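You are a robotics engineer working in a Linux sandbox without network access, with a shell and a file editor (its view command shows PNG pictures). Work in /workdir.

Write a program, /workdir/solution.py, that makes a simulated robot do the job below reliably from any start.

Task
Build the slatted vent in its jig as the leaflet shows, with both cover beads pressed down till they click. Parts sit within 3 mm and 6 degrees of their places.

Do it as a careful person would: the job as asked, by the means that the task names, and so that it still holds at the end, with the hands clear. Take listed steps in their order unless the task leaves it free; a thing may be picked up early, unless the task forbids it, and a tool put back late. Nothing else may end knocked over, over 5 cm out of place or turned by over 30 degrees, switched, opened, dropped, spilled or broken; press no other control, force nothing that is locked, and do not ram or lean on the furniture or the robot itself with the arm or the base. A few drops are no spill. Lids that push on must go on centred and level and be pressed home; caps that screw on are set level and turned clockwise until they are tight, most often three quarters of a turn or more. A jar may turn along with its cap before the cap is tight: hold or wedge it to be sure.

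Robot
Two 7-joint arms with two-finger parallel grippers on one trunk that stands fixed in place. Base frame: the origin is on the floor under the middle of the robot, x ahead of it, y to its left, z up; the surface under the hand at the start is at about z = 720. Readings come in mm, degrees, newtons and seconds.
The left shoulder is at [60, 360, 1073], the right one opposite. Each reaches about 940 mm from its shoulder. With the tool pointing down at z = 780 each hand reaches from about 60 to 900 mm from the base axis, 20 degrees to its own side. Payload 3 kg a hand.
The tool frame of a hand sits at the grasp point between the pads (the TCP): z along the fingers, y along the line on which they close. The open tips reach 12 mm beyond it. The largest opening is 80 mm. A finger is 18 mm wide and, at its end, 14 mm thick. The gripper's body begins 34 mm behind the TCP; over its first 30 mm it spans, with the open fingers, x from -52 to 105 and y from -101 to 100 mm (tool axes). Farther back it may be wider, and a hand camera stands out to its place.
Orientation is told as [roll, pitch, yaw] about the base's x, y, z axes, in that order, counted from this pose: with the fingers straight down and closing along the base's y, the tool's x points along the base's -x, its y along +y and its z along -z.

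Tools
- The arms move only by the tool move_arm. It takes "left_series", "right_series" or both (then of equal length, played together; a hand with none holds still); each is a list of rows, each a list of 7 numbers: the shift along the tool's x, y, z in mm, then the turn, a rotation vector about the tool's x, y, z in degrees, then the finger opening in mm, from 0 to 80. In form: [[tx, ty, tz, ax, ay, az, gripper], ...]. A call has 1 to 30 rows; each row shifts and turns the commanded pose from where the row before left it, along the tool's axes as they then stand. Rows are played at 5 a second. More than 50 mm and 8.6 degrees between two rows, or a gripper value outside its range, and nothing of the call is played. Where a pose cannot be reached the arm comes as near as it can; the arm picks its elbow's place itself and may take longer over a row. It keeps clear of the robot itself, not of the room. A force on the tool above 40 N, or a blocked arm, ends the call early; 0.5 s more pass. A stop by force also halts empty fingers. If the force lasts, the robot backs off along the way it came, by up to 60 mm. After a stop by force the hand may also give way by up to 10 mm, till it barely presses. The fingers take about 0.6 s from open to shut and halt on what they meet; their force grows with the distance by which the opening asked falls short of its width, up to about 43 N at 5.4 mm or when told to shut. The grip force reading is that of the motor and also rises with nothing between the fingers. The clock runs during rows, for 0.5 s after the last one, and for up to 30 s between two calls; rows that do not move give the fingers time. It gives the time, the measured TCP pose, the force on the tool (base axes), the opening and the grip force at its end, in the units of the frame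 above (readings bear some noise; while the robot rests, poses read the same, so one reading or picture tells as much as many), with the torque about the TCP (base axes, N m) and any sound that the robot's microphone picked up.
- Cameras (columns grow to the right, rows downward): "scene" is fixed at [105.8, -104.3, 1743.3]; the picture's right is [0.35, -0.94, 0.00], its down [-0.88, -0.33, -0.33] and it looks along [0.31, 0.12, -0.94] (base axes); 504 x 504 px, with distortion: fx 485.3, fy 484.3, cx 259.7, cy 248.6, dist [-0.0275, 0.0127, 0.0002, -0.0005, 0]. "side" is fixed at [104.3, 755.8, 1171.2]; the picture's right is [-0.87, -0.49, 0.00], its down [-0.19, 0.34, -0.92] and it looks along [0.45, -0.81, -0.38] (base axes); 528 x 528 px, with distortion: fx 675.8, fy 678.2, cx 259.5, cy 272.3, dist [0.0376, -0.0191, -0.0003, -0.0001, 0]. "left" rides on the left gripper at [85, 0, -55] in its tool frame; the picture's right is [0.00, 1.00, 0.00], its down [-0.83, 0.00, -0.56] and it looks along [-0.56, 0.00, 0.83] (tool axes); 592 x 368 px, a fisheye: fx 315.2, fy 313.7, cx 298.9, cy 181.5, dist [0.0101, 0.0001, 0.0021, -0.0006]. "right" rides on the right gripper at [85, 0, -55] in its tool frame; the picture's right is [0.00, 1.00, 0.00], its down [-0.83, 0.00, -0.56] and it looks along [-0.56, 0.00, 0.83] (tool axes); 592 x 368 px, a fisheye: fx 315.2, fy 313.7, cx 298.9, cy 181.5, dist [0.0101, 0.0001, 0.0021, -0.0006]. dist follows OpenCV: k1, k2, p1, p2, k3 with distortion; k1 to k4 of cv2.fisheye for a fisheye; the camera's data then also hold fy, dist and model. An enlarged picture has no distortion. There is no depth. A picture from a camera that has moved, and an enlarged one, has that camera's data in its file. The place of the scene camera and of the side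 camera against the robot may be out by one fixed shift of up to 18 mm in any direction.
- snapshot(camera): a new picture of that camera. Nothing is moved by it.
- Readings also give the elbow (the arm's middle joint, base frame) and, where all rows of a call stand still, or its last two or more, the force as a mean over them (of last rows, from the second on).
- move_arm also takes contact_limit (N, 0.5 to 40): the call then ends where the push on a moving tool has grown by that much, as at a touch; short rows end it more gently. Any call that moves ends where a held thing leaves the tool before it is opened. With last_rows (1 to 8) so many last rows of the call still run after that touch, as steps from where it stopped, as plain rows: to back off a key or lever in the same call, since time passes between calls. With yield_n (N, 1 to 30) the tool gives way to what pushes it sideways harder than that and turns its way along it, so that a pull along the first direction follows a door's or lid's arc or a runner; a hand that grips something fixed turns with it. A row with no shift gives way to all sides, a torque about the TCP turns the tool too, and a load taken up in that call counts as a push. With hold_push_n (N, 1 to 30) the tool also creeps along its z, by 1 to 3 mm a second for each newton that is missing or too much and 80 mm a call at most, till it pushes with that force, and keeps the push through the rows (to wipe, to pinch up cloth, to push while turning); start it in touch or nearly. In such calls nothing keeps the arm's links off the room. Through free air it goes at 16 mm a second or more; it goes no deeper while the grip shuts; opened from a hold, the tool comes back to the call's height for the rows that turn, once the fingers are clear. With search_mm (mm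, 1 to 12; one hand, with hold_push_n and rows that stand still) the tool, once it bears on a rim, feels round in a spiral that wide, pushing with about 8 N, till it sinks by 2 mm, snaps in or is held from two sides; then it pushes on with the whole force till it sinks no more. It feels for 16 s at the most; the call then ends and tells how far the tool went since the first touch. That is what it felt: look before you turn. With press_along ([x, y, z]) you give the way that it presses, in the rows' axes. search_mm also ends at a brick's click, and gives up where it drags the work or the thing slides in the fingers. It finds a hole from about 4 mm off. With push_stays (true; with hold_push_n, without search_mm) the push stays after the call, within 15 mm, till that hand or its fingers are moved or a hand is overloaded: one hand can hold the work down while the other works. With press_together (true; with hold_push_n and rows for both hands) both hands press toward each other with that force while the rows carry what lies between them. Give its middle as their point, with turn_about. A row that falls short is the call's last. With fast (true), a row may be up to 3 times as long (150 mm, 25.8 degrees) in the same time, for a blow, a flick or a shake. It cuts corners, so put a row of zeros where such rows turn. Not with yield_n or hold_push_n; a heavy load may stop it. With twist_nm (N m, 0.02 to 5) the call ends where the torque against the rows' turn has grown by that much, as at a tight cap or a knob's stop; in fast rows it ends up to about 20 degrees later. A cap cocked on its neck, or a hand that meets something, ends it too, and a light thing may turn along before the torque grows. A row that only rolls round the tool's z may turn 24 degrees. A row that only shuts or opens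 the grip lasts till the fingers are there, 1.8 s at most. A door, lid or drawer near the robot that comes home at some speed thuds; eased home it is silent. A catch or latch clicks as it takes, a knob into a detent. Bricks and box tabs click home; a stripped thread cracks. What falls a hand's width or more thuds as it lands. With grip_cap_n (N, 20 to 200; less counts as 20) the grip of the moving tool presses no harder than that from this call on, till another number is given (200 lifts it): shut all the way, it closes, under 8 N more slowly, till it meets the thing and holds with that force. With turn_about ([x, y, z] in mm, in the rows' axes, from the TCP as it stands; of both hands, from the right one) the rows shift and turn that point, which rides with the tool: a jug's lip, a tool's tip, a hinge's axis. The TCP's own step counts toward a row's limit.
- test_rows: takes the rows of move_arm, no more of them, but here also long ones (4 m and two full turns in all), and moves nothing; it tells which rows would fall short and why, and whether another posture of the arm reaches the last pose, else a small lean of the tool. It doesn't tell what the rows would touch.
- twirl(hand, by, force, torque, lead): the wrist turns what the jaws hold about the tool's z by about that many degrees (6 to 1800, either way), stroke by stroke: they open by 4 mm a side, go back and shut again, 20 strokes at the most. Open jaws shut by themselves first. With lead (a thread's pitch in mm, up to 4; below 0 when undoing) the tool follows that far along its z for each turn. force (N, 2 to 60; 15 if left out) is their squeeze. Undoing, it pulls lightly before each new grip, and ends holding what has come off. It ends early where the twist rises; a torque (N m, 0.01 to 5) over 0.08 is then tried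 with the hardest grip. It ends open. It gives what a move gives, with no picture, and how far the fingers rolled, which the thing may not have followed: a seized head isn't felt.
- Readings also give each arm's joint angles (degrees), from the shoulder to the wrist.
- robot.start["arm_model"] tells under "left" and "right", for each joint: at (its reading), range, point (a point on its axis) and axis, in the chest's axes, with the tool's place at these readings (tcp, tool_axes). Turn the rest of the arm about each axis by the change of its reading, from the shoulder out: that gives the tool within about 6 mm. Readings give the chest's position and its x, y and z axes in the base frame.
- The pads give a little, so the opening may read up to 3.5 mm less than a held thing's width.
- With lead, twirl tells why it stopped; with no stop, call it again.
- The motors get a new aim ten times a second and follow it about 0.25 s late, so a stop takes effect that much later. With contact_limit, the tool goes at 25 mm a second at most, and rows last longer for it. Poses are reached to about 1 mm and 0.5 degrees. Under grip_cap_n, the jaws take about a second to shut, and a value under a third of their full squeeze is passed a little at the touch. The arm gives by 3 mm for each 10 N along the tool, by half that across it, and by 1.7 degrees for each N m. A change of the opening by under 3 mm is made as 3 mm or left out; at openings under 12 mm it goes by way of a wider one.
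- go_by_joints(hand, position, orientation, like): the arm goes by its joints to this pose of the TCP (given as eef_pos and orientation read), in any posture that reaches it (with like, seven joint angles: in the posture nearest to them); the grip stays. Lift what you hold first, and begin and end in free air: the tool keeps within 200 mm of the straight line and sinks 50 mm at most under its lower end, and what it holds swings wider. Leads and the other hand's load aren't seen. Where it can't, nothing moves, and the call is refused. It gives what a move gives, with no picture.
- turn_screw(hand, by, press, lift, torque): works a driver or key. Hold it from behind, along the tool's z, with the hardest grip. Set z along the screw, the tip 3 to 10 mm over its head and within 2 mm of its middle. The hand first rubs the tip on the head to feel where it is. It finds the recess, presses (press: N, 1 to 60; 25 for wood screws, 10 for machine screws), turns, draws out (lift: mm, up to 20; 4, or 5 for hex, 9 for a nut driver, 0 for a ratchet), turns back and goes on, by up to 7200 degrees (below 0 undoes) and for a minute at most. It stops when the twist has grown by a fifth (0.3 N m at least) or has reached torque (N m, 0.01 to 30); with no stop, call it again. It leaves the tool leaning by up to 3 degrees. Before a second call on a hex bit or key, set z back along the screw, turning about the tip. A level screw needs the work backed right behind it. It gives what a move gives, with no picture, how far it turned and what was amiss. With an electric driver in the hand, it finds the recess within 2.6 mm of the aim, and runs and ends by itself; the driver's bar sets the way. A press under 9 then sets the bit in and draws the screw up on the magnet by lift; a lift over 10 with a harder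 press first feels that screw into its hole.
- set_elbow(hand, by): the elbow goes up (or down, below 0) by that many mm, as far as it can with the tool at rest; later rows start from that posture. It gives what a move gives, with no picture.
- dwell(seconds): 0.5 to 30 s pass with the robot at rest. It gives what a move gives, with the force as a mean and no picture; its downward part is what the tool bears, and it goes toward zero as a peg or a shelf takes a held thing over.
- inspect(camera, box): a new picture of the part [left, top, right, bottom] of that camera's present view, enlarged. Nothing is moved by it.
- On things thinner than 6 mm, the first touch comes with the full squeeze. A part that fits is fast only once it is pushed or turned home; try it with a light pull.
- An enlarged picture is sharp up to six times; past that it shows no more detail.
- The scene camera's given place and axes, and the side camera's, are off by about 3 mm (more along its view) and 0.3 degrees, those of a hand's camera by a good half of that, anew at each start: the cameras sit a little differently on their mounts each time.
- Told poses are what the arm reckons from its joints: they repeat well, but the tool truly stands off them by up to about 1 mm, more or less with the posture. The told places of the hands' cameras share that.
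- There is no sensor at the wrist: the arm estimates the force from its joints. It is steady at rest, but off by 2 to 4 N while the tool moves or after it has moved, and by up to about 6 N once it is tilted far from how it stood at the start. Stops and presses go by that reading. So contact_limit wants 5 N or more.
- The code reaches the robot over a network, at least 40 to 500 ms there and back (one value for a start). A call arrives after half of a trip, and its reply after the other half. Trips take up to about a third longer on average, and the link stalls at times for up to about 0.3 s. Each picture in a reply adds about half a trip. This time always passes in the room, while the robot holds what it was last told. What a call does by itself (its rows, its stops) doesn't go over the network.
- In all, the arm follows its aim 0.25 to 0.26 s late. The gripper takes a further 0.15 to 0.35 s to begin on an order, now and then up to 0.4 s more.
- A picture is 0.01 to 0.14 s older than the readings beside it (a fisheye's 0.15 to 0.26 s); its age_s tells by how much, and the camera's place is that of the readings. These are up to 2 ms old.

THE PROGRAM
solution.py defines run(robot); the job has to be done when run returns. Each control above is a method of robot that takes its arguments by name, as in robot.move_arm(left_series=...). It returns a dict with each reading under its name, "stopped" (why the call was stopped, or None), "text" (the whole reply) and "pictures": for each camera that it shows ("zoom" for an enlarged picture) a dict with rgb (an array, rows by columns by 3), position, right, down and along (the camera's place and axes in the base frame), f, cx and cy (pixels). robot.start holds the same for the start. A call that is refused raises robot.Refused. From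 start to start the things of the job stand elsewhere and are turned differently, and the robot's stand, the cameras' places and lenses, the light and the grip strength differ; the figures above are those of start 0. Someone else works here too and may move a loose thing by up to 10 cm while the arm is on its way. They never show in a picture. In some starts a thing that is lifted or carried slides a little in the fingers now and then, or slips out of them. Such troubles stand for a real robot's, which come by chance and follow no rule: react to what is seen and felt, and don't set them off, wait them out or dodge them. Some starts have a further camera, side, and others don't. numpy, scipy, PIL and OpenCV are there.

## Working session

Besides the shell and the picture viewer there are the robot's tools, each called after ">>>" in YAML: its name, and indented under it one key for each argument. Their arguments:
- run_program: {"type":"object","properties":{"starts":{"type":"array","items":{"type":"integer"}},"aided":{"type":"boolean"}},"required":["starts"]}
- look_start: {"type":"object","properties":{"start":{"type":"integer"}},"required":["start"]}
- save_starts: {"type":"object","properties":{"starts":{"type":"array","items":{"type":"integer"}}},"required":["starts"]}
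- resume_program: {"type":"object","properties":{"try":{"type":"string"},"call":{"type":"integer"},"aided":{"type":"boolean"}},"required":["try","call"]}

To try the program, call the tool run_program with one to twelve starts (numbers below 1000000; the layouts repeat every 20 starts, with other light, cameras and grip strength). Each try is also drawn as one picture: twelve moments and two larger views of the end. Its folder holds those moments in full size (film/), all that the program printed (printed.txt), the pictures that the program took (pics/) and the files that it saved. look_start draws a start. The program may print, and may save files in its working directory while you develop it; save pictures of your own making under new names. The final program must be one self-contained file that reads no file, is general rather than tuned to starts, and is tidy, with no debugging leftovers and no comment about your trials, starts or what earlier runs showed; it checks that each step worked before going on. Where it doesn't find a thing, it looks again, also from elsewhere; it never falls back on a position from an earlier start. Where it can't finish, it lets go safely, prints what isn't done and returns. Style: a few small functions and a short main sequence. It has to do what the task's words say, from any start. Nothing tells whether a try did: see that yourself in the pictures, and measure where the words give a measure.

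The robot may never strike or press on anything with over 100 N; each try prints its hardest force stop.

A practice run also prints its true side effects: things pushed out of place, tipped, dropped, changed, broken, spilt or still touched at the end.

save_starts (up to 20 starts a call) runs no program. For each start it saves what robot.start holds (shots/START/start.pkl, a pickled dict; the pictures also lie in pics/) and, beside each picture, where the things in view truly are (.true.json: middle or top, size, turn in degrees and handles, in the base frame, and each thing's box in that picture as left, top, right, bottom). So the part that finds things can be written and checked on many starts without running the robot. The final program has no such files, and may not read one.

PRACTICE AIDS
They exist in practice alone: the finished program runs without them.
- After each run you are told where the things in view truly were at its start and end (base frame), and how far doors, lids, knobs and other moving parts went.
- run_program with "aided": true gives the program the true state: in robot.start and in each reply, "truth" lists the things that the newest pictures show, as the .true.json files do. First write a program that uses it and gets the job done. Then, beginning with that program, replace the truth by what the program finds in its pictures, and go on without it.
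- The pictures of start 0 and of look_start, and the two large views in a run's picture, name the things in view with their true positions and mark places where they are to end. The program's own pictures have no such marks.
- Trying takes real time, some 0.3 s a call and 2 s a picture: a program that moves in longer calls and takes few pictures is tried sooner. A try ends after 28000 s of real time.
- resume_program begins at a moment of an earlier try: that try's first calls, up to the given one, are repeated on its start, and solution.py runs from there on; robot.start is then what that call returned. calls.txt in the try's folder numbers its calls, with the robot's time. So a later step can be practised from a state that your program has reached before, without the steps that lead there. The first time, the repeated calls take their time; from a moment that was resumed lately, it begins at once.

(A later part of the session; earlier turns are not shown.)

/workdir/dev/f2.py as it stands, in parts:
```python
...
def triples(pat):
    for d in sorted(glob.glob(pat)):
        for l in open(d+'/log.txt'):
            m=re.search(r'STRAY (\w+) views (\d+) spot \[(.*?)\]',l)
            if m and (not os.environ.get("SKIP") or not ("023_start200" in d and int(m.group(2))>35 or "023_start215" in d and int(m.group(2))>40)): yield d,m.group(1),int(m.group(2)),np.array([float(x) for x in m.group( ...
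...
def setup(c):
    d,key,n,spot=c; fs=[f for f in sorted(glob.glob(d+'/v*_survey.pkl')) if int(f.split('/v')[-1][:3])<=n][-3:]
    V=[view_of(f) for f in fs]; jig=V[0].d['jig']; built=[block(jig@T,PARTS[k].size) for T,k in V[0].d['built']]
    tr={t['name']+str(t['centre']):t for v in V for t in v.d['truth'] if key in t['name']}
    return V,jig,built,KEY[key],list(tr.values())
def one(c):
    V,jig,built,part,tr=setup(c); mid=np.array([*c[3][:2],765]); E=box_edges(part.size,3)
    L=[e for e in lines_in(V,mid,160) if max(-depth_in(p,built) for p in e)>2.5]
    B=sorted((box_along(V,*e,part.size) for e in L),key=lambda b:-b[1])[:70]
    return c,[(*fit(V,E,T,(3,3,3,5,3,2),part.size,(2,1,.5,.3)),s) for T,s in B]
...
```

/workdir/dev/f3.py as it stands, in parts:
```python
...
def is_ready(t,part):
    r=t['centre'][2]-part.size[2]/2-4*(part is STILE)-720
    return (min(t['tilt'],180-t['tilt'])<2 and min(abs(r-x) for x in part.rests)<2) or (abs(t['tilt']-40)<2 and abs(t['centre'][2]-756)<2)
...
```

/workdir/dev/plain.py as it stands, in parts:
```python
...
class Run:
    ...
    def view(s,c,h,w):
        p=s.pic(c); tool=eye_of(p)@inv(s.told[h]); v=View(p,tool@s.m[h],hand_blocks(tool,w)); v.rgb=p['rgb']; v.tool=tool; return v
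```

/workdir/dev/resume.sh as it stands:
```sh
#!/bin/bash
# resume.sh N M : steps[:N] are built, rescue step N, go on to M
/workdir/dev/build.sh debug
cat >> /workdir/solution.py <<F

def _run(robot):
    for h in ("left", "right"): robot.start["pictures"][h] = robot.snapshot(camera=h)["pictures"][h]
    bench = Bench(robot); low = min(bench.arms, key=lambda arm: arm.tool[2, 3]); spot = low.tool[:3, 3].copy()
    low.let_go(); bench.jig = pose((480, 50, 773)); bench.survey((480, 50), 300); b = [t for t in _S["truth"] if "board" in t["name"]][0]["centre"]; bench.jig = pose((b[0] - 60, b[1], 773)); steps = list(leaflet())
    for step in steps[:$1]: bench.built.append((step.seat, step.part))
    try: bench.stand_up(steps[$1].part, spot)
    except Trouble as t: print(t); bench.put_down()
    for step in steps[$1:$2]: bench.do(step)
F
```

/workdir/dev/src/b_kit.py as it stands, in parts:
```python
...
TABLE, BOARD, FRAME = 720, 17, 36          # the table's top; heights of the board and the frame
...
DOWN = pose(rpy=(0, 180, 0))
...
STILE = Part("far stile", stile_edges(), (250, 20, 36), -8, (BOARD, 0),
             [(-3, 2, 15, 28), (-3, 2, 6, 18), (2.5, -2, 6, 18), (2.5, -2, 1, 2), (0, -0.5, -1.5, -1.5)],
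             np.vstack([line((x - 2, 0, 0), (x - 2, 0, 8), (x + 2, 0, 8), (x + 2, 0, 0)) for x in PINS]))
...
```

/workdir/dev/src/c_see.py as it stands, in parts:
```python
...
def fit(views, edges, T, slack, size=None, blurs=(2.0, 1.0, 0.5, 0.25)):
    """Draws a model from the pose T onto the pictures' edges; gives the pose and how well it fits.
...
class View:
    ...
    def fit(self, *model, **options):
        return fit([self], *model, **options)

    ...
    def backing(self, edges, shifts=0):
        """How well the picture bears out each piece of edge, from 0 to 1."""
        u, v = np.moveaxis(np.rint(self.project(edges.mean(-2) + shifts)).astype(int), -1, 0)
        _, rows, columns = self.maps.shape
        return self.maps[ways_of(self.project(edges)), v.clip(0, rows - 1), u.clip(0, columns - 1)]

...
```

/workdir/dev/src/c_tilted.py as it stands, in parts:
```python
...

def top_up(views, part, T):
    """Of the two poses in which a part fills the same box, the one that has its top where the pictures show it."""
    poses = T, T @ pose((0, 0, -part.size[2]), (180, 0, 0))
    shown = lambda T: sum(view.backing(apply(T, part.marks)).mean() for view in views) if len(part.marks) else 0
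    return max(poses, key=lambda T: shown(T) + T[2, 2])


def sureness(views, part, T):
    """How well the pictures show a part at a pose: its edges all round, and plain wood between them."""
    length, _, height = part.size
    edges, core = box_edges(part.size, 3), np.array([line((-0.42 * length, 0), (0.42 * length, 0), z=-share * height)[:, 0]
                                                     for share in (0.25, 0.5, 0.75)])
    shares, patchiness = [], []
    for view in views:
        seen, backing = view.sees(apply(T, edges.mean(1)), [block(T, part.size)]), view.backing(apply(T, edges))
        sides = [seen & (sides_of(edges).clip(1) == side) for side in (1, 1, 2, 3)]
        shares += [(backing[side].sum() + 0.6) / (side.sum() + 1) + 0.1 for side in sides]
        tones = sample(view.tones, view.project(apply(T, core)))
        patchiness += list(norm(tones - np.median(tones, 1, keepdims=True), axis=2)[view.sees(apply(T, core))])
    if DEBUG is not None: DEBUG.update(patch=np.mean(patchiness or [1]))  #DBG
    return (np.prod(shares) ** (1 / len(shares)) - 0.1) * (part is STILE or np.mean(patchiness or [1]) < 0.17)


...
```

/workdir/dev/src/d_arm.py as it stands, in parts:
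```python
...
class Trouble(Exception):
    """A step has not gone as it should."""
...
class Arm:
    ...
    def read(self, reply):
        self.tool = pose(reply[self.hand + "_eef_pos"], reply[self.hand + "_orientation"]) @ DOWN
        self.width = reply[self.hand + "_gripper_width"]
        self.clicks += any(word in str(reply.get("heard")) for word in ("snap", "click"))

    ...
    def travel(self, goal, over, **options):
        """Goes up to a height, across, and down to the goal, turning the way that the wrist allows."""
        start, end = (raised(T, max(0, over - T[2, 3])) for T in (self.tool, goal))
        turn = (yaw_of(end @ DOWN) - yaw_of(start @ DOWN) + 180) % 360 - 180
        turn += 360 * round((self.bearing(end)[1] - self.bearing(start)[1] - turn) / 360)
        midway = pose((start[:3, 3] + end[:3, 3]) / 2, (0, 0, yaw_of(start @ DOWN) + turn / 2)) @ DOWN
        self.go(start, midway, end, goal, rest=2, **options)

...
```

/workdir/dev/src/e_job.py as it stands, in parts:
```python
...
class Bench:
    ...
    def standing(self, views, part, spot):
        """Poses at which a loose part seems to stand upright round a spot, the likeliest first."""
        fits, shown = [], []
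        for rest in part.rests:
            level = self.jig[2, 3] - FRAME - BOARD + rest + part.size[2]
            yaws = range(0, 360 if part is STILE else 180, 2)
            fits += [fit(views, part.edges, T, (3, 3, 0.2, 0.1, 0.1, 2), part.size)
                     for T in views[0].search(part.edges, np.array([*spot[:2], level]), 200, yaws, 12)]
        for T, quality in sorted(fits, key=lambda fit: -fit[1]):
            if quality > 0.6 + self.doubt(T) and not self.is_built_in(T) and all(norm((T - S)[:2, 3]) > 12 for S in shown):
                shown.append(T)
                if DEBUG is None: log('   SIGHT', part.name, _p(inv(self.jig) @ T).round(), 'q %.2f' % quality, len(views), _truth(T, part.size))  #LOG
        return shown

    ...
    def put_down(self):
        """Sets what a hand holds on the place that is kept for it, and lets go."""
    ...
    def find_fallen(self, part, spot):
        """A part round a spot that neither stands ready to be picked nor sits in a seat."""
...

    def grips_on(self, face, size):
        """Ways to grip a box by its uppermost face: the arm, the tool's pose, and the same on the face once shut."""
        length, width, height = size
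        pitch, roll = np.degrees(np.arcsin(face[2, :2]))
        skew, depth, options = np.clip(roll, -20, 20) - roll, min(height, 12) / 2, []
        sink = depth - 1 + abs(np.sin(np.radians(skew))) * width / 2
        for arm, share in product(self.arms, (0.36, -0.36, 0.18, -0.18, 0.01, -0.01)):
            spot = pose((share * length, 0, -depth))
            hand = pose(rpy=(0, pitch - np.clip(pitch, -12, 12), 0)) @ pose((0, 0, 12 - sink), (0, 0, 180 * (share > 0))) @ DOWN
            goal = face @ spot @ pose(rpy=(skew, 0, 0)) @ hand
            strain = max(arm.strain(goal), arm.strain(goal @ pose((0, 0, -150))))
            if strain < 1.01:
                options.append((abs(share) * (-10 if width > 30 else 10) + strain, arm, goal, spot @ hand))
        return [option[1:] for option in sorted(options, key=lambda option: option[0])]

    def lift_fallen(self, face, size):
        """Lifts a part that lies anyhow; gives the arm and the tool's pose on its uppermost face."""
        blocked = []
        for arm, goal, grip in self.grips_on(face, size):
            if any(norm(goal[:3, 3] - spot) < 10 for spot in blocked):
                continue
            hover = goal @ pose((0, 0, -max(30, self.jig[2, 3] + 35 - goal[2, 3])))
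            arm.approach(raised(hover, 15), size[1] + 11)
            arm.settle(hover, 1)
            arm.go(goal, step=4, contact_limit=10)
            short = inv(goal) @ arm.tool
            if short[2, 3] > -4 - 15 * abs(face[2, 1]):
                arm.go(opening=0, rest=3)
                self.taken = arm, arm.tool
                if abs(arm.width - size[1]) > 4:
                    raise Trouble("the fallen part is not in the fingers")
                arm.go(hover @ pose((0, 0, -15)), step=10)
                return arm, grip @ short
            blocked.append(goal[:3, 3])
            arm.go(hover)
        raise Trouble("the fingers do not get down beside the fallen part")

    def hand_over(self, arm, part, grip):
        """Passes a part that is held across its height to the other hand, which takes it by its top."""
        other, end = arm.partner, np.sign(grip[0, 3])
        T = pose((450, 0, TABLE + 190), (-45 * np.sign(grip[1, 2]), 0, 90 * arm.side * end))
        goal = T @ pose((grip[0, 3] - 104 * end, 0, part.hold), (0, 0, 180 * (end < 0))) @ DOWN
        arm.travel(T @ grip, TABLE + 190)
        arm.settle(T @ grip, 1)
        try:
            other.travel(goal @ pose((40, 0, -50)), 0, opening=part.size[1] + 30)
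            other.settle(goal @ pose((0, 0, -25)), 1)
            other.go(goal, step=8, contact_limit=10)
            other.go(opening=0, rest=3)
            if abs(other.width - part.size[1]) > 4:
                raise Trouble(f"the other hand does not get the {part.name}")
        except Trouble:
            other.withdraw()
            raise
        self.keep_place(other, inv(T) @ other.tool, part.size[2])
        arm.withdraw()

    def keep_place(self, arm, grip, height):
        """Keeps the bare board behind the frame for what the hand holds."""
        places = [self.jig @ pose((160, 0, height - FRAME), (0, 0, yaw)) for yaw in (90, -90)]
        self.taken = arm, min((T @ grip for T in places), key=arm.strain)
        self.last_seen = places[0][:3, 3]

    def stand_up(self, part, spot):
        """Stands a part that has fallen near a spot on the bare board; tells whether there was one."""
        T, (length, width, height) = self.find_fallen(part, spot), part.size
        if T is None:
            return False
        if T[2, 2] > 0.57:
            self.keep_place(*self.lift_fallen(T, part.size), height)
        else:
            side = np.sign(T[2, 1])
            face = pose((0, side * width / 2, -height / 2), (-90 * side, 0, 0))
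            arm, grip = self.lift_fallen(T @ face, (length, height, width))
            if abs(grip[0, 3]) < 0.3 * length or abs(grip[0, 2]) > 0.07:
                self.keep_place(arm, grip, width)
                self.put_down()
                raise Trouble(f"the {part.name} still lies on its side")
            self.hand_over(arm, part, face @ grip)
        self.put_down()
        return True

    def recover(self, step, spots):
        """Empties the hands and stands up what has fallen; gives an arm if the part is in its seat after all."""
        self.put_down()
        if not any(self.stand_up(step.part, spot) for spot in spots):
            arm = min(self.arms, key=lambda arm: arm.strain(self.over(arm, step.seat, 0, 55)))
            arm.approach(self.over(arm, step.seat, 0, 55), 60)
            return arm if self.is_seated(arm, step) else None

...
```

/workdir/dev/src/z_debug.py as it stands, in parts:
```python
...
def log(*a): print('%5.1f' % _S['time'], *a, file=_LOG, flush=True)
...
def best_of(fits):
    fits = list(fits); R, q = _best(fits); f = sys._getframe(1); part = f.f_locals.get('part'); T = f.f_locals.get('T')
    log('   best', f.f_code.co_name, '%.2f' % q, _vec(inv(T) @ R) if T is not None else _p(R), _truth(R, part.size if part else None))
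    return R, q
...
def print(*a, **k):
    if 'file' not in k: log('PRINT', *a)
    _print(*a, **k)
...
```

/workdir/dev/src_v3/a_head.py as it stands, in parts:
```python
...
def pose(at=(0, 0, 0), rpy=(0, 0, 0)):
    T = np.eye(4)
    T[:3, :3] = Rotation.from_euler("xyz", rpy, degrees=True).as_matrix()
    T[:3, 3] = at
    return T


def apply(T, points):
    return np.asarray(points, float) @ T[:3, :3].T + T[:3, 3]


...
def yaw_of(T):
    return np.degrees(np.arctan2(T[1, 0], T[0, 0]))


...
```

```bash
cd /workdir/dev; grep -v ' S sure' f7.out; grep ' S sure' f7.out | awk '{print $2,$6}' | sort | tr '\n' ' '; grep -h -A1 'heard: snap' ../runs/02[23]*/log.txt | grep -v '^--' | cut -c1-160 | sed -n 1,12p
```

```text
/workdir/dev/src/c_tilted.py:50: RuntimeWarning: invalid value encountered in divide
  score = score * ((view.backing(placed[:, None], slides[:, None]) * seen) @ sides / (seen @ sides) + 0.1).prod(-1)
206 bead 109 F sure 0.43 patch 0.16[154.  -1.  -8.][ -9. -15.]
207 rail 35 F sure 0.50 patch 0.04[ 155. -162.  -26.][-1. 89.] (stray there)
207 bead 98 MISS [([576.0, 40.0, 778.0], 0)]
done
bead 0.50 bead 0.55 bead 0.63 rail 0.46 rail 0.47 rail 0.48 rail 0.51 rail 0.51 rail 0.52 rail 0.56 rail 0.57 rail 0.59 rail 0.59 rail 0.60 rail 0.60 slat 0.62 slat 0.68 slat 0.68 slat 0.69 slat 0.70 slat 0.70 slat 0.70 slat 0.70 slat 0.70 slat 0.71 slat 0.71 slat 0.72 slat 0.72 slat 0.73 slat 0.73 slat 0.73 slat 0.74 slat 0.75 slat 0.76 slat 0.76 slat 0.76 slat 0.76 slat 0.77 slat 0.78 slat 0.79 slat 0.81 slat 0.82 slat 0.86 stile 0.57 stile 0.58 stile 0.63 stile 0.66 stile 0.67 713.6    call 438 stop: stopped in row 17 (right hand): the force on the tool changed by as mu heard: snap [524.3, -70.8, 793.9] [-0.6, -0.2, 1.8]
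713.6    guarded _dropping_go left [  0.5    0.05 -13.79  -0.1    0.1    0.01] True
761.6    call 467 stop: stopped in row 16 (right hand): the force on the tool changed by as mu heard: snap [373.5, -69.1, 794.0] [-2.0, 0.8, 2.6]
761.6    guarded _dropping_go left [ -0.96   0.85 -13.89   0.     0.2   -0.09] True
744.2    call 509 stop: stopped in row 16 (right hand): the force on the tool changed by as mu heard: snap [626.5, -69.3, 794.7] [-1.0, 0.3, 3.3]
744.2    guarded _dropping_go left [ -0.67  -0.39 -13.73  -0.1    0.1   -0.09] True
790.8    call 542 stop: stopped in row 17 (right hand): the force on the tool changed by as mu heard: snap [476.5, -70.1, 794.5] [-1.5, 1.4, 1.1]
790.8    guarded _dropping_go left [ -0.16  -0.39 -13.53  -0.1    0.2   -0.29] True
608.8    call 441 stop: None heard: snap [626.6, -68.3, 794.6] [-8.7, -3.2, 26.3]
608.8    guarded _dropping_go left [ -1.05  -1.27 -13.69  -0.1    0.    -0.14] False
653.8    call 470 stop: stopped in row 17 (right hand): the force on the tool changed by as mu heard: snap [475.4, -69.4, 794.5] [-2.2, -0.2, 1.7]
653.8    guarded _dropping_go left [ -0.37  -0.07 -13.59  -0.     0.    -0.14] True
```

```bash
cd /workdir/dev; python - <<'E'
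p='/workdir/dev/src/c_tilted.py'; s=open(p).read()
s=s.replace("((view.backing(placed[:, None], slides[:, None]) * seen) @ sides / (seen @ sides) + 0.1).prod(-1)","((view.backing(placed[:, None], slides[:, None]) * seen) @ sides / (seen @ sides).clip(1) + 0.1).prod(-1)")
a=s.index('def top_up('); b=s.index('def sureness(')
s=s[:a]+'''def face_of(size, quarters):
    """The pose on a part of the face so many quarter turns round from its top, and its size counted from there."""
    turned = (size[0], size[2], size[1]) if quarters % 2 else size
    return pose((0, 0, -size[2] / 2), (90 * quarters, 0, 0)) @ pose((0, 0, turned[2] / 2)), turned


def top_up(views, part, T):
    """Turns a box over if the part's marks ask for it, and shifts it if a shoulder was taken for an end."""
    poses = [T @ pose((x, 0, 0)) @ face_of(part.size, quarters)[0] for x in (0, -10.5, 10.5) for quarters in (0, 2)]
    shown = lambda T: np.mean([view.backing(apply(T, part.marks)) for view in views]) if len(part.marks) else 0
    return max(poses, key=lambda T: shown(T) + 0.1 * T[2, 2])


'''+s[b:]
open(p,'w').write(s)
p='/workdir/dev/src/e_job.py'; s=open(p).read()
a=s.index('    def hand_over('); b=s.index('        arm.travel(T @ grip, TABLE + 190)')
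s=s[:a]+'''    def hand_over(self, arm, grip, size):
        """Passes a box that is held by one of its sides to the other hand, which takes it by its top."""
        other, end = arm.partner, np.sign(grip[0, 3])
        T = pose((450, 0, TABLE + 190), (-45 * np.sign(grip[1, 2]), 0, 90 * arm.side * end))
        goal = T @ pose((grip[0, 3] - 104 * end, 0, 0), (0, 0, 180 * (end < 0))) @ DOWN
'''+s[b:]
s=s.replace("opening=part.size[1] + 30)","opening=size[1] + 30)").replace('''abs(other.width - part.size[1]) > 4:
                raise Trouble(f"the other hand does not get the {part.name}")''','''abs(other.width - size[1]) > 4:
                raise Trouble("the other hand does not get the part")''').replace("inv(T) @ other.tool, part.size[2])","inv(T) @ other.tool, size[2])")
a=s.index('    def stand_up('); b=s.index('    def recover(')
s=s[:a]+'''    def stand_up(self, part, spot):
        """Stands a part that has fallen near a spot on the bare board; tells whether there was one."""
        T = self.find_fallen(part, spot)
        if T is None:
            return False
        up = max(range(4), key=lambda quarters: (T @ face_of(part.size, quarters)[0])[2, 2] + 0.25 * (quarters == 0))
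        face, size = face_of(part.size, up)
        arm, grip = self.lift_fallen(T @ face, size, up > 0)
        if up > 0 and abs(grip[0, 3]) > 0.3 * size[0] and abs(grip[0, 2]) < 0.07:
            up = int(up == 2)
            next_face, size = face_of(part.size, up)
            self.hand_over(arm, inv(next_face) @ face @ grip, size)
        else:
            self.keep_place(arm, grip, size[2])
        self.put_down()
        if up > 0:
            raise Trouble(f"the {part.name} still lies on its side")
        return True

'''+s[b:]
s=s.replace("def grips_on(self, face, size):","def grips_on(self, face, size, by_end):").replace("(-10 if width > 30 else 10)","(-10 if by_end else 10)").replace("def lift_fallen(self, face, size):","def lift_fallen(self, face, size, by_end):").replace("self.grips_on(face, size):","self.grips_on(face, size, by_end):")
s=s.replace("for T, quality in sorted(fits, key=lambda fit: -fit[1]):\n            if quality > 0.6 + self.doubt","for T, quality in sorted(fits, key=lambda fit: -fit[1] - 0.15 * (norm(fit[0][:2, 3] - spot[:2]) < 15)):\n            if quality > 0.6 + self.doubt")
open(p,'w').write(s)
E
cat > f9.py <<'E'
from f3 import *
def work(c):
    V,jig,built,part,tr=setup(c)
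    if abs(yaw_of(V[0].tool@DOWN))>20: V=[V[1],V[0],V[2]]
    if not [t for t in tr if not is_ready(t,part) and norm(np.array(t['centre'])[:2]-c[3][:2])<170 and t['centre'][2] not in (755,759)]: return
    b=Bench.__new__(Bench); b.jig=jig; b.built=[(T,PARTS[k]) for T,k in V[0].d['built']]; it=iter(V); b.survey=lambda *a:next(it)
    T=b.find_fallen(part,c[3])
    if T is None: return '%s %s %d MISS'%(c[0][-3:],c[1],c[2])
    m=apply(T,(0,0,-part.size[2]/2+4*(part is STILE))); t=min(tr,key=lambda t:norm(m-t['centre']))
    sh=[np.mean([v.backing(apply(T@pose((x,0,0))@face_of(part.size,k)[0],part.marks)) for v in V]) for x in (0,-10.5,10.5) for k in (0,2)]
    return '%s %s %d err %.1f tilt %d est %.0f'%(c[0][-3:],c[1],c[2],norm(m-t['centre']),t['tilt'],np.degrees(np.arccos(T[2,2].clip(-1,1))))+str(np.array(sh))
from multiprocessing import Pool
for r in Pool(2).imap(work,[c for c in triples(sys.argv[1]) if c[1] in ('rail','stile')]):
    if r: print(r,flush=True)
E
SKIP=1 OMP_NUM_THREADS=1 python f9.py '/workdir/runs/02[23]_*'; grep -n 'left the tool' ../runs/018_start118/log.txt ../runs/018_start124/log.txt | cut -c1-170
```

```text
200 rail 28 err 1.5 tilt 90 est 89[0.48 0.25 0.34 0.3  0.34 0.39]
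200 rail 31 err 1.4 tilt 90 est 91[0.48 0.17 0.34 0.32 0.38 0.3 ]
202 stile 9 err 11.0 tilt 7 est 7[0.28 0.26 0.28 0.35 0.3  0.29]
200 rail 23 err 1.6 tilt 70 est 70[0.54 0.28 0.4  0.4  0.29 0.3 ]
200 rail 35 err 1.4 tilt 57 est 56[0.49 0.37 0.24 0.32 0.23 0.27]
202 stile 16 err 1.8 tilt 5 est 6[0.32 0.38 0.22 0.29 0.3  0.33]
202 stile 19 err 2.2 tilt 5 est 5[0.36 0.26 0.21 0.21 0.29 0.26]
202 rail 32 err 1.7 tilt 90 est 88[0.59 0.33 0.39 0.33 0.32 0.35]
202 rail 44 err 2.0 tilt 25 est 26[0.6  0.48 0.26 0.29 0.25 0.28]
207 rail 23 err 0.7 tilt 90 est 89[0.57 0.27 0.29 0.31 0.34 0.39]
207 rail 35 err 1.4 tilt 90 est 90[0.51 0.31 0.26 0.25 0.41 0.35]
207 rail 38 err 0.7 tilt 86 est 87[0.63 0.27 0.29 0.34 0.32 0.32]
208 stile 9 err 1.8 tilt 2 est 3[0.31 0.23 0.23 0.23 0.21 0.21]
208 rail 22 err 1.9 tilt 90 est 90[0.51 0.35 0.27 0.38 0.23 0.28]
210 stile 9 err 1.0 tilt 90 est 90[0.46 0.16 0.29 0.22 0.18 0.12]
215 rail 22 err 0.7 tilt 28 est 27[0.4  0.26 0.16 0.22 0.21 0.22]
215 rail 37 err 0.8 tilt 28 est 28[0.52 0.26 0.25 0.23 0.28 0.3 ]
215 rail 40 err 0.8 tilt 28 est 28[0.47 0.27 0.27 0.28 0.32 0.31]
../runs/018_start118/log.txt:14: 40.1    call 27 stop: stopped in row 3 (left hand): the held thing left the tool; the comman heard: None [609.5, 140.6, 811.0] [-0.1, -0.
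../runs/018_start118/log.txt:15: 40.1 PRINT left arm stopped: stopped in row 3 (left hand): the held thing left the tool; the commanded pose is now the measured one
../runs/018_start118/log.txt:46:122.5    call 78 stop: stopped in row 27 (left hand): the held thing left the tool; the comma heard: None [450.5, 31.7, 814.6] [-0.9, -0.3
../runs/018_start118/log.txt:47:122.5 PRINT left arm stopped: stopped in row 27 (left hand): the held thing left the tool; the commanded pose is now the measured one
../runs/018_start118/log.txt:55:151.6    call 97 stop: stopped in row 4 (right hand): the held thing left the tool; the comma heard: None [592.8, -49.1, 817.5] [-0.2, 0.7
../runs/018_start118/log.txt:56:151.6 PRINT right arm stopped: stopped in row 4 (right hand): the held thing left the tool; the commanded pose is now the measured one
../runs/018_start124/log.txt:55:110.7    call 85 stop: stopped in row 4 (right hand): the held thing left the tool; the comma heard: None [593.7, -150.6, 817.1] [-0.1, 0.
../runs/018_start124/log.txt:56:110.7 PRINT right arm stopped: stopped in row 4 (right hand): the held thing left the tool; the commanded pose is now the measured one
../runs/018_start124/log.txt:143:279.5    call 215 stop: stopped in row 5 (left hand): the held thing left the tool; the comman heard: None [470.9, 218.9, 835.4] [0.6, 0.
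../runs/018_start124/log.txt:144:279.5 PRINT left arm stopped: stopped in row 5 (left hand): the held thing left the tool; the commanded pose is now the measured one
```

```bash
cd /workdir/dev; python - <<'E'
p='/workdir/dev/src/c_tilted.py'; s=open(p).read()
s=s.replace('''    poses = [T @ pose((x, 0, 0)) @ face_of(part.size, quarters)[0] for x in (0, -10.5, 10.5) for quarters in (0, 2)]
    shown = lambda T: np.mean([view.backing(apply(T, part.marks)) for view in views]) if len(part.marks) else 0
    return max(poses, key=lambda T: shown(T) + 0.1 * T[2, 2])
''','''    poses = [(T @ pose((x, 0, 0)) @ face_of(part.size, quarters)[0], x) for x in (0, -10.5, 10.5) for quarters in (0, 2)]
    shown = lambda T: np.mean([view.backing(apply(T, part.marks)) for view in views]) if len(part.marks) else 0
    return best_of((T, shown(T) + 0.15 * T[2, 2] - 0.01 * abs(x)) for T, x in poses)[0]
''')
open(p,'w').write(s)
p='/workdir/dev/src/z_debug.py'; s=open(p).read()
s=s.replace("    log('   best',","    if f.f_code.co_name != 'top_up': log('   best',")
open(p,'w').write(s)
E
grep -c 'ENDS slat' ../runs/018_start124/log.txt; awk 'NR<143' ../runs/018_start124/log.txt | grep -c 'ENDS slat'; ./resume.sh 1 3
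```

```text
5
3
945 /workdir/solution.py
```

>>> resume_program:
  try: "018_start118"
  call: 97
  aided: true

```text
start 118: the program ran to its end; ended at 563 s after 245 calls; force stops 1, the hardest at 49 N; side effects: none; picture: runs/024_start118/film.png
truly, at the start (base frame, mm): far vent stile middle [610.0, 140.0, 759.0], turned -90.0 degrees; dovetailed rail middle [427.0, -50.0, 755.0], turned -90.0 degrees; dovetailed rail middle [593.0, -50.0, 755.0], turned -90.0 degrees; vent slat middle [395.0, 375.0, 754.0], turned 0.0 degrees; vent slat middle [437.0, 375.0, 754.0], turned 0.0 degrees; vent slat middle [479.0, 375.0, 754.0], turned 0.0 degrees; vent slat middle [521.0, 375.0, 754.0], turned 0.0 degrees; vent slat middle [563.0, 375.0, 754.0], turned 0.0 degrees; vent slat middle [605.0, 375.0, 754.0], turned 0.0 degrees; walnut cover bead middle [490.0, -118.0, 753.0], turned 0.0 degrees; walnut cover bead middle [490.0, -165.0, 753.0], turned 0.0 degrees; near vent stile middle [375.0, 140.0, 759.0], turned -90.0 degrees; vent kit board middle [510.0, 140.0, 734.0], turned -90.0 degrees
truly, at the end (base frame, mm): far vent stile middle [525.0, 140.0, 759.0], turned -90.0 degrees; dovetailed rail middle [450.0, 31.0, 755.0], turned 90.0 degrees; dovetailed rail middle [449.0, 247.0, 755.0], turned -90.0 degrees; vent slat middle [395.0, 374.0, 754.0], turned 0.0 degrees; vent slat middle [437.0, 374.0, 754.0], turned 0.0 degrees; vent slat middle [479.0, 374.0, 754.0], turned 0.0 degrees; vent slat middle [521.0, 374.0, 754.0], turned 0.0 degrees; vent slat middle [563.0, 374.0, 754.0], turned 0.0 degrees; vent slat middle [605.0, 374.0, 754.0], turned 0.0 degrees; walnut cover bead middle [490.0, -118.0, 753.0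], turned 0.0 degrees; walnut cover bead middle [490.0, -166.0, 753.0], turned 0.0 degrees; near vent stile middle [375.0, 139.0, 759.0], turned -90.0 degrees; vent kit board middle [510.0, 139.0, 734.0], turned -90.0 degrees; vent leaflet middle [832.0, 163.0, 853.0], turned -88.0 degrees
left arm stopped: stopped in row 16 (left hand): the force on the tool passed its limit at 49 N (the readings are from after the stop); the commanded pose is now the measured one
the rail is not in the fingers
calls 245 pics 46 sim 563 real 397
```

```bash
cd /workdir; ls; ls dev dev/src runs; wc -l dev/src/*.py; cat dev/build.sh
```

```text
__pycache__
dev
pics
runs
shots
solution.py
start0
dev:
aided.py
base.py
build.sh
c22.pkl
data.py
drop.sh
drops.pkl
f1.py
f2.py
f3.py
f4.py
f5.py
f6.py
f7.out
f7.py
f8.py
f9.py
fall.py
fall2.py
final_v2.py
final_v3.py
lib.py
m1.py
m2.py
m3.py
m4.py
mont.py
plain.py
rect.py
resume.sh
rows.pkl
rows2.pkl
rows3.pkl
scenes0.png
scenes1.png
show.py
sl.sh
src
src_v1
src_v2
src_v3
t1.py
t10.py
t11.py
t12.py
t13.py
t2.py
t20.py
t21.out
t21.py
t22.out
t22.py
t23.py
t24.py
t25.py
t26.py
t27.py
t3.py
t4.py
t5.py
t6.py
t7.py
t8.py
t9.py
truth.py
v.png
v2.png
v3.png
v4.png
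vis.py
x1.py
z_base.py
z_drop.py
z_drop2.py
zz.py

dev/src:
a_head.py
b_kit.py
c_see.py
c_tilted.py
d_arm.py
e_job.py
z_debug.py

runs:
002_start4
003_start4
004_start4
005_start4
006_start4
007_start3
008_start3
009_start0
009_start1
009_start2
009_start4
009_start5
009_start6
010_start0
010_start19
010_start3
011_start0
012_start10
012_start11
012_start12
012_start14
012_start15
012_start7
012_start8
012_start9
013_start0
013_start10
013_start12
013_start13
013_start14
013_start15
013_start19
013_start2
014_start0
014_start1
014_start11
014_start14
014_start16
014_start18
014_start4
014_start7
015_start100
015_start101
015_start103
015_start105
015_start106
015_start108
015_start114
015_start115
015_start116
015_start117
015_start118
015_start119
016_start116
018_start116
018_start118
018_start122
018_start124
018_start127
018_start129
018_start130
018_start131
018_start132
018_start133
019_start140
019_start142
019_start144
019_start147
020_start147
021_start147
022_start200
022_start201
022_start202
022_start203
022_start205
022_start206
022_start209
022_start213
023_start200
023_start202
023_start207
023_start208
023_start210
023_start211
023_start215
023_start218
024_start118
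   71 dev/src/a_head.py
   70 dev/src/b_kit.py
  143 dev/src/c_see.py
   97 dev/src/c_tilted.py
  126 dev/src/d_arm.py
  360 dev/src/e_job.py
   80 dev/src/z_debug.py
  947 total
#!/bin/bash
# build.sh debug|final
cd /workdir/dev/src
if [ "$1" = final ]; then cat [a-y]_*.py | grep -v '#DBG' | grep -v '#LOG' | sed -e :a -e '/^\n*$/{$d;N;ba' -e '}' > /workdir/solution.py; else cat [a-z]_*.py | grep -v '#DBG' > /workdir/solution.py; fi
python -m py_compile /workdir/solution.py && wc -l /workdir/solution.py
```

```bash
cd /workdir/dev/src; cat a_head.py b_kit.py d_arm.py
```

```text
"""Builds the slatted vent: far stile, two rails, six slats and two cover beads.

Everything is found with the hand cameras, by laying the parts' edges over the picture.
Poses are 4 x 4 matrices in mm and degrees. A part's frame lies in the middle of its top
face with x along it; the jig's frame lies midway between the stiles' top faces, with x
toward the far stile.
"""
from collections import namedtuple
from contextlib import suppress
from functools import cached_property
from itertools import product

import cv2
import numpy as np
from numpy.linalg import inv, norm
from scipy.spatial.transform import Rotation


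# ---------------------------------------------------------------- geometry

def pose(at=(0, 0, 0), rpy=(0, 0, 0)):
    T = np.eye(4)
    T[:3, :3] = Rotation.from_euler("xyz", rpy, degrees=True).as_matrix()
    T[:3, 3] = at
    return T


def apply(T, points):
    return np.asarray(points, float) @ T[:3, :3].T + T[:3, 3]


def raised(T, by):
    return pose((0, 0, by)) @ T


def turn_of(T):
    return Rotation.from_matrix(T[:3, :3]).as_rotvec(degrees=True)


def yaw_of(T):
    return np.degrees(np.arctan2(T[1, 0], T[0, 0]))


def line(*corners, z=0.0, longest=4.0):
    """A run of edges through the corners, cut into short pieces."""
    corners = np.array([(*corner, z)[:3] for corner in corners], float)
    pieces = []
    for a, b in zip(corners, corners[1:]):
        cuts = np.linspace(a, b, int(np.ceil(norm(b - a) / longest)) + 1)
        pieces += zip(cuts, cuts[1:])
    return np.array(pieces)


def oblong(x0, x1, y0, y1, z=0.0):
    return line((x0, y0), (x1, y0), (x1, y1), (x0, y1), (x0, y0), z=z)


def ring(x, y, radius, z=0.0):
    angles = np.arange(9) * np.pi / 4
    return line(*zip(x + radius * np.cos(angles), y + radius * np.sin(angles)), z=z)


def both(edges, mirror):
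    return np.vstack([edges, edges * mirror])


def block(T, size):
    """The box that a part of this size fills at the pose T."""
    return T, np.multiply(size, (-0.5, -0.5, -1)), np.multiply(size, (0.5, 0.5, 0))


# ---------------------------------------------------------------- the kit and the hand

TABLE, BOARD, FRAME = 720, 17, 36          # the table's top; heights of the board and the frame
MOUTHS = np.arange(6) * 30 - 88.6          # where the slots open, along a stile
PINS = (-60, 60)
DOWN = pose(rpy=(0, 180, 0))
FAR, NEAR = pose((75, 0, 0), (0, 0, 90)), pose((-75, 0, 0), (0, 0, 90))


def stile_edges():
    socket = np.array([(5.6, 10), (7.9, -0.3), (-7.9, -0.3), (-5.6, 10)])
    mouth = np.array([(6.3, 10), (6.3, 3), (-6.3, 3.5), (-6.3, 10)])
    cuts = [socket + (108, 0), *(mouth + (x, 0) for x in MOUTHS[::-1]), socket - (108, 0)]
    rim = line((-125, 10), (-125, -10), (125, -10), (125, 10), *np.vstack(cuts), (-125, 10))
    return np.vstack([rim, *(ring(x, 0, 2, 8) for x in PINS)])


def rail_edges():
    half = line((-64.5, -9.2), (64.5, -9.2), (64.5, -5.1), (75, -7.7), (75, 7.7), (64.5, 5.1), (64.5, 9.2))
    return both(half, (-1, -1, 1))


def slat_edges():
    end = np.vstack([line((71.5, -2.4), (71.5, 2.4), longest=1.7), line((71.5, -2), (71.5, 2), z=-35, longest=2)])
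    return np.vstack([both(line((-71.5, 3), (71.5, 3)), (1, -1, 1)), both(end, (-1, 1, 1))])


def bead_edges():
    return np.vstack([oblong(-125, 125, -11.1, 11.1), *(ring(x, 0, 3.6) for x in PINS)])


def jig_edges():
    screws = [ring(x, y, 2.6, -23.7) for x, y in ((92, 42), (60, 132.3), (84, 132.3))]
    stops = both(np.vstack([oblong(52.4, 91.6, 126, 138.6, -24), *screws]), (1, -1, 1))
    fence, plate = oblong(85.6, 98.6, -70, 70, -24), oblong(-64, 64, -89.5, 89.5, -32)
    return np.vstack([apply(NEAR, NEAR_STILE), stops, fence, plate])


def pad_edges(opening):
    """The rims of the finger pads that the hand's camera sees, in the tool's frame."""
    rims = [((9, 9.1, -5.9), (9, 9.1, 6)), ((8, 8, -6.9), (-8, 8, -6.9)),
            ((9, 2.5, 8), (9, 8.1, 8)), ((-9, 2.5, -6.6), (-9, 7, -6.6))]
    return both(np.vstack([line(*rim, longest=2.5) for rim in rims]) + (0, opening / 2, 0), (1, -1, 1))


def hand_blocks(tool, opening):
    finger = [(-0.5, 16, -8, 13), (8, 22, -16, -7), (11, 28, -36, -15)]
    boxes = [((-11, side * (opening / 2 + y0), z0), (11, side * (opening / 2 + y1), z1))
             for side in (-1, 1) for y0, y1, z0, z1 in finger]
    return [(tool, np.array(a), np.array(b)) for a, b in boxes + [((-30, -102, -100), (20, 102, -34))]]


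# hold: the TCP over the top face. rests: heights over the table at which the part may stand.
# way: how it goes in, as shifts along and across it and the heights of its two ends. A stile
# and a slat go in with one end first, slide up to that end's stop, and are then laid level.
# marks: edges that tell its top from its bottom when it lies on its side.
Part = namedtuple("Part", "name edges size hold rests way marks", defaults=[()])
STILE = Part("far stile", stile_edges(), (250, 20, 36), -8, (BOARD, 0),
             [(-3, 2, 15, 28), (-3, 2, 6, 18), (2.5, -2, 6, 18), (2.5, -2, 1, 2), (0, -0.5, -1.5, -1.5)],
             np.vstack([line((x - 2, 0, 0), (x - 2, 0, 8), (x + 2, 0, 8), (x + 2, 0, 0)) for x in PINS]))
RAIL = Part("rail", rail_edges(), (150, 18, 35.5), 0, (BOARD, 0), [(0, 0, 38.5, 38.5), (0, 0, -1, -1)],
            both(np.vstack([both(line((67, 5.7), (75, 7.7), z=z), (1, -1, 1)) for z in (0, -31.5)]), (-1, 1, 1)))
SLAT = Part("slat", slat_edges(), (143, 6, 35), 2, (BOARD, 0),
            [(-3, 0, 14, 23), (-3, 0, 5.5, 15), (1.8, 0, 5.5, 15), (1.8, 0, 2, 4), (0, 0, -1, -1)])
BEAD = Part("cover bead", bead_edges(), (250, 22, 9), 4.5, (BOARD + 12, BOARD, 0), [(0, 0, 8.5, 8.5), (0, 0, -3, -3)])
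NEAR_STILE = STILE.edges * (1, -1, 1)
STILES = np.vstack([apply(NEAR, NEAR_STILE), apply(FAR, STILE.edges)])
JIG = jig_edges()


# ---------------------------------------------------------------- moving

class Trouble(Exception):
    """A step has not gone as it should."""


class Missing(Trouble):
    """A part is nowhere to be seen."""


def rows_between(a, b, step):
    move = inv(a) @ b
    shift, turn = move[:3, 3], turn_of(move)
    count = int(np.ceil(max(norm(shift) / step, norm(turn) / 8, 1)))
    return [[*Rotation.from_rotvec(-turn * i / count, degrees=True).apply(shift / count), *turn / count]
            for i in range(count)]


class Arm:
    def __init__(self, robot, hand):
        self.robot, self.hand, self.side = robot, hand, 1 if hand == "left" else -1
        self.opening, self.clicks, self.calibrated, self.partner = 80, 0, False, None
        self.read(robot.start)
        eye, picture = np.eye(4), robot.start["pictures"][hand]
        eye[:3] = np.transpose([picture[key] for key in ("right", "down", "along", "position")])
        self.mount = inv(self.tool) @ eye

    def read(self, reply):
        self.tool = pose(reply[self.hand + "_eef_pos"], reply[self.hand + "_orientation"]) @ DOWN
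        self.width = reply[self.hand + "_gripper_width"]
        self.clicks += any(word in str(reply.get("heard")) for word in ("snap", "click"))

    def go(self, *goals, opening=None, step=40, rest=0, **limits):
        """Moves the tool through the goals; tells whether a touch ended the move."""
        self.opening = self.opening if opening is None else opening
        rows = [row for a, b in zip((self.tool, *goals), goals) for row in rows_between(a, b, step)]
        rows = [[float(value) for value in (*row, self.opening)] for row in rows + [[0] * 6] * rest]
        for first in range(0, len(rows), 30):
            reply = self.robot.move_arm(**{self.hand + "_series": rows[first:first + 30]}, **limits)
            self.read(reply)
            if reply["stopped"] and (not limits or "left the tool" in reply["stopped"]):
                raise Trouble(f"{self.hand} arm stopped: {reply['stopped']}")
            if reply["stopped"]:
                return True
        return False

    def bearing(self, T):
        """Distance of a tool pose from the shoulder, and its yaw counted from the wrist's middle."""
        x, y = T[0, 3] - 60, T[1, 3] - 360 * self.side
        twist = yaw_of(T @ DOWN) - np.degrees(np.arctan2(y, x)) + 45 * self.side
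        return np.hypot(x, y), (twist + 180) % 360 - 180

    def strain(self, T):
        """How much of the arm's reach or of its wrist's travel a tool pose takes up."""
        reach, twist = self.bearing(T)
        return max(reach / 790, 295 / reach, abs(twist) / 164)

    def travel(self, goal, over, **options):
        """Goes up to a height, across, and down to the goal, turning the way that the wrist allows."""
        start, end = (raised(T, max(0, over - T[2, 3])) for T in (self.tool, goal))
        turn = (yaw_of(end @ DOWN) - yaw_of(start @ DOWN) + 180) % 360 - 180
        turn += 360 * round((self.bearing(end)[1] - self.bearing(start)[1] - turn) / 360)
        midway = pose((start[:3, 3] + end[:3, 3]) / 2, (0, 0, yaw_of(start @ DOWN) + turn / 2)) @ DOWN
        self.go(start, midway, end, goal, rest=2, **options)

    def settle(self, goal, within=0.5):
        """Creeps up on a pose until the ends of what the hand holds stand where they should."""
        ends = [(-70, 0, 30), (70, 0, 30)]
        for share in (1, 0.6, 0.6, 0.6, 0.6):
            move = inv(self.tool) @ goal
            self.go(self.tool @ pose(move[:3, 3] * share, turn_of(move) * share))
            miss = norm((apply(inv(goal) @ self.tool, ends) - ends)[:, :2], axis=1).max()
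            if miss < within:
                break
        if miss > 3:
            raise Trouble(f"{self.hand} arm falls {miss:.0f} mm short")

    def swing(self, goal):
        """Takes the empty hand to a pose high over the bench, and unwinds the arm on the way."""
        self.go(raised(self.tool, max(0, TABLE + 200 - self.tool[2, 3])))
        angles = Rotation.from_matrix((goal @ DOWN)[:3, :3]).as_euler("xyz", degrees=True)
        try:
            self.read(self.robot.go_by_joints(hand=self.hand, position=goal[:3, 3].tolist(),
                                              orientation=angles.tolist(), like=[0, 0, 0, 130, 0, 50, 0]))
        except self.robot.Refused:
            self.travel(goal, 0)

    def park(self):
        spot = pose((430, 570 * self.side, TABLE + 290)) @ DOWN
        if norm(self.tool[:3, 3] - spot[:3, 3]) > 20:
            self.swing(spot)

    def approach(self, goal, opening):
        """Brings the empty hand down to a pose, with the other arm out of the way."""
        self.partner.park()
        self.swing(raised(goal, max(0, TABLE + 200 - goal[2, 3])))
        self.go(goal, opening=opening, rest=3)

    def let_go(self):
        self.go(opening=min(max(self.width + 13, 20), 80), rest=3)
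        self.go(self.tool @ pose((0, 0, -22)), step=15)

    def withdraw(self):
        """Lets go of the end of a part that the other hand holds, and makes way."""
        self.let_go()
        self.go(self.tool @ pose((80, 0, -30)))
        self.park()

    def look(self, blocks=()):
        picture = self.robot.inspect(camera=self.hand, box=[112, 0, 480, 368])["pictures"]["zoom"]
        return View(picture, self.tool @ self.mount, [*hand_blocks(self.tool, self.width), *blocks])

    def calibrate(self):
        """Learns how the camera sits on the hand from where it sees the finger pads."""
        for opening in (80, 55, 30):
            self.go(opening=opening, rest=4)
            view = self.look()
            view.blocks = []
            seen, quality = best_of(view.fit(pad_edges(self.width), self.tool @ pose(shift), (3, 3, 3, 0.17, 0.17, 0.17))
                                    for shift in product(range(-6, 7, 3), range(-6, 7, 2), range(-6, 7, 3)))
            if quality > 0.78:
                self.mount, self.calibrated = inv(seen) @ view.eye, True
                return
        raise Trouble(f"the {self.hand} camera does not show the fingers")
```

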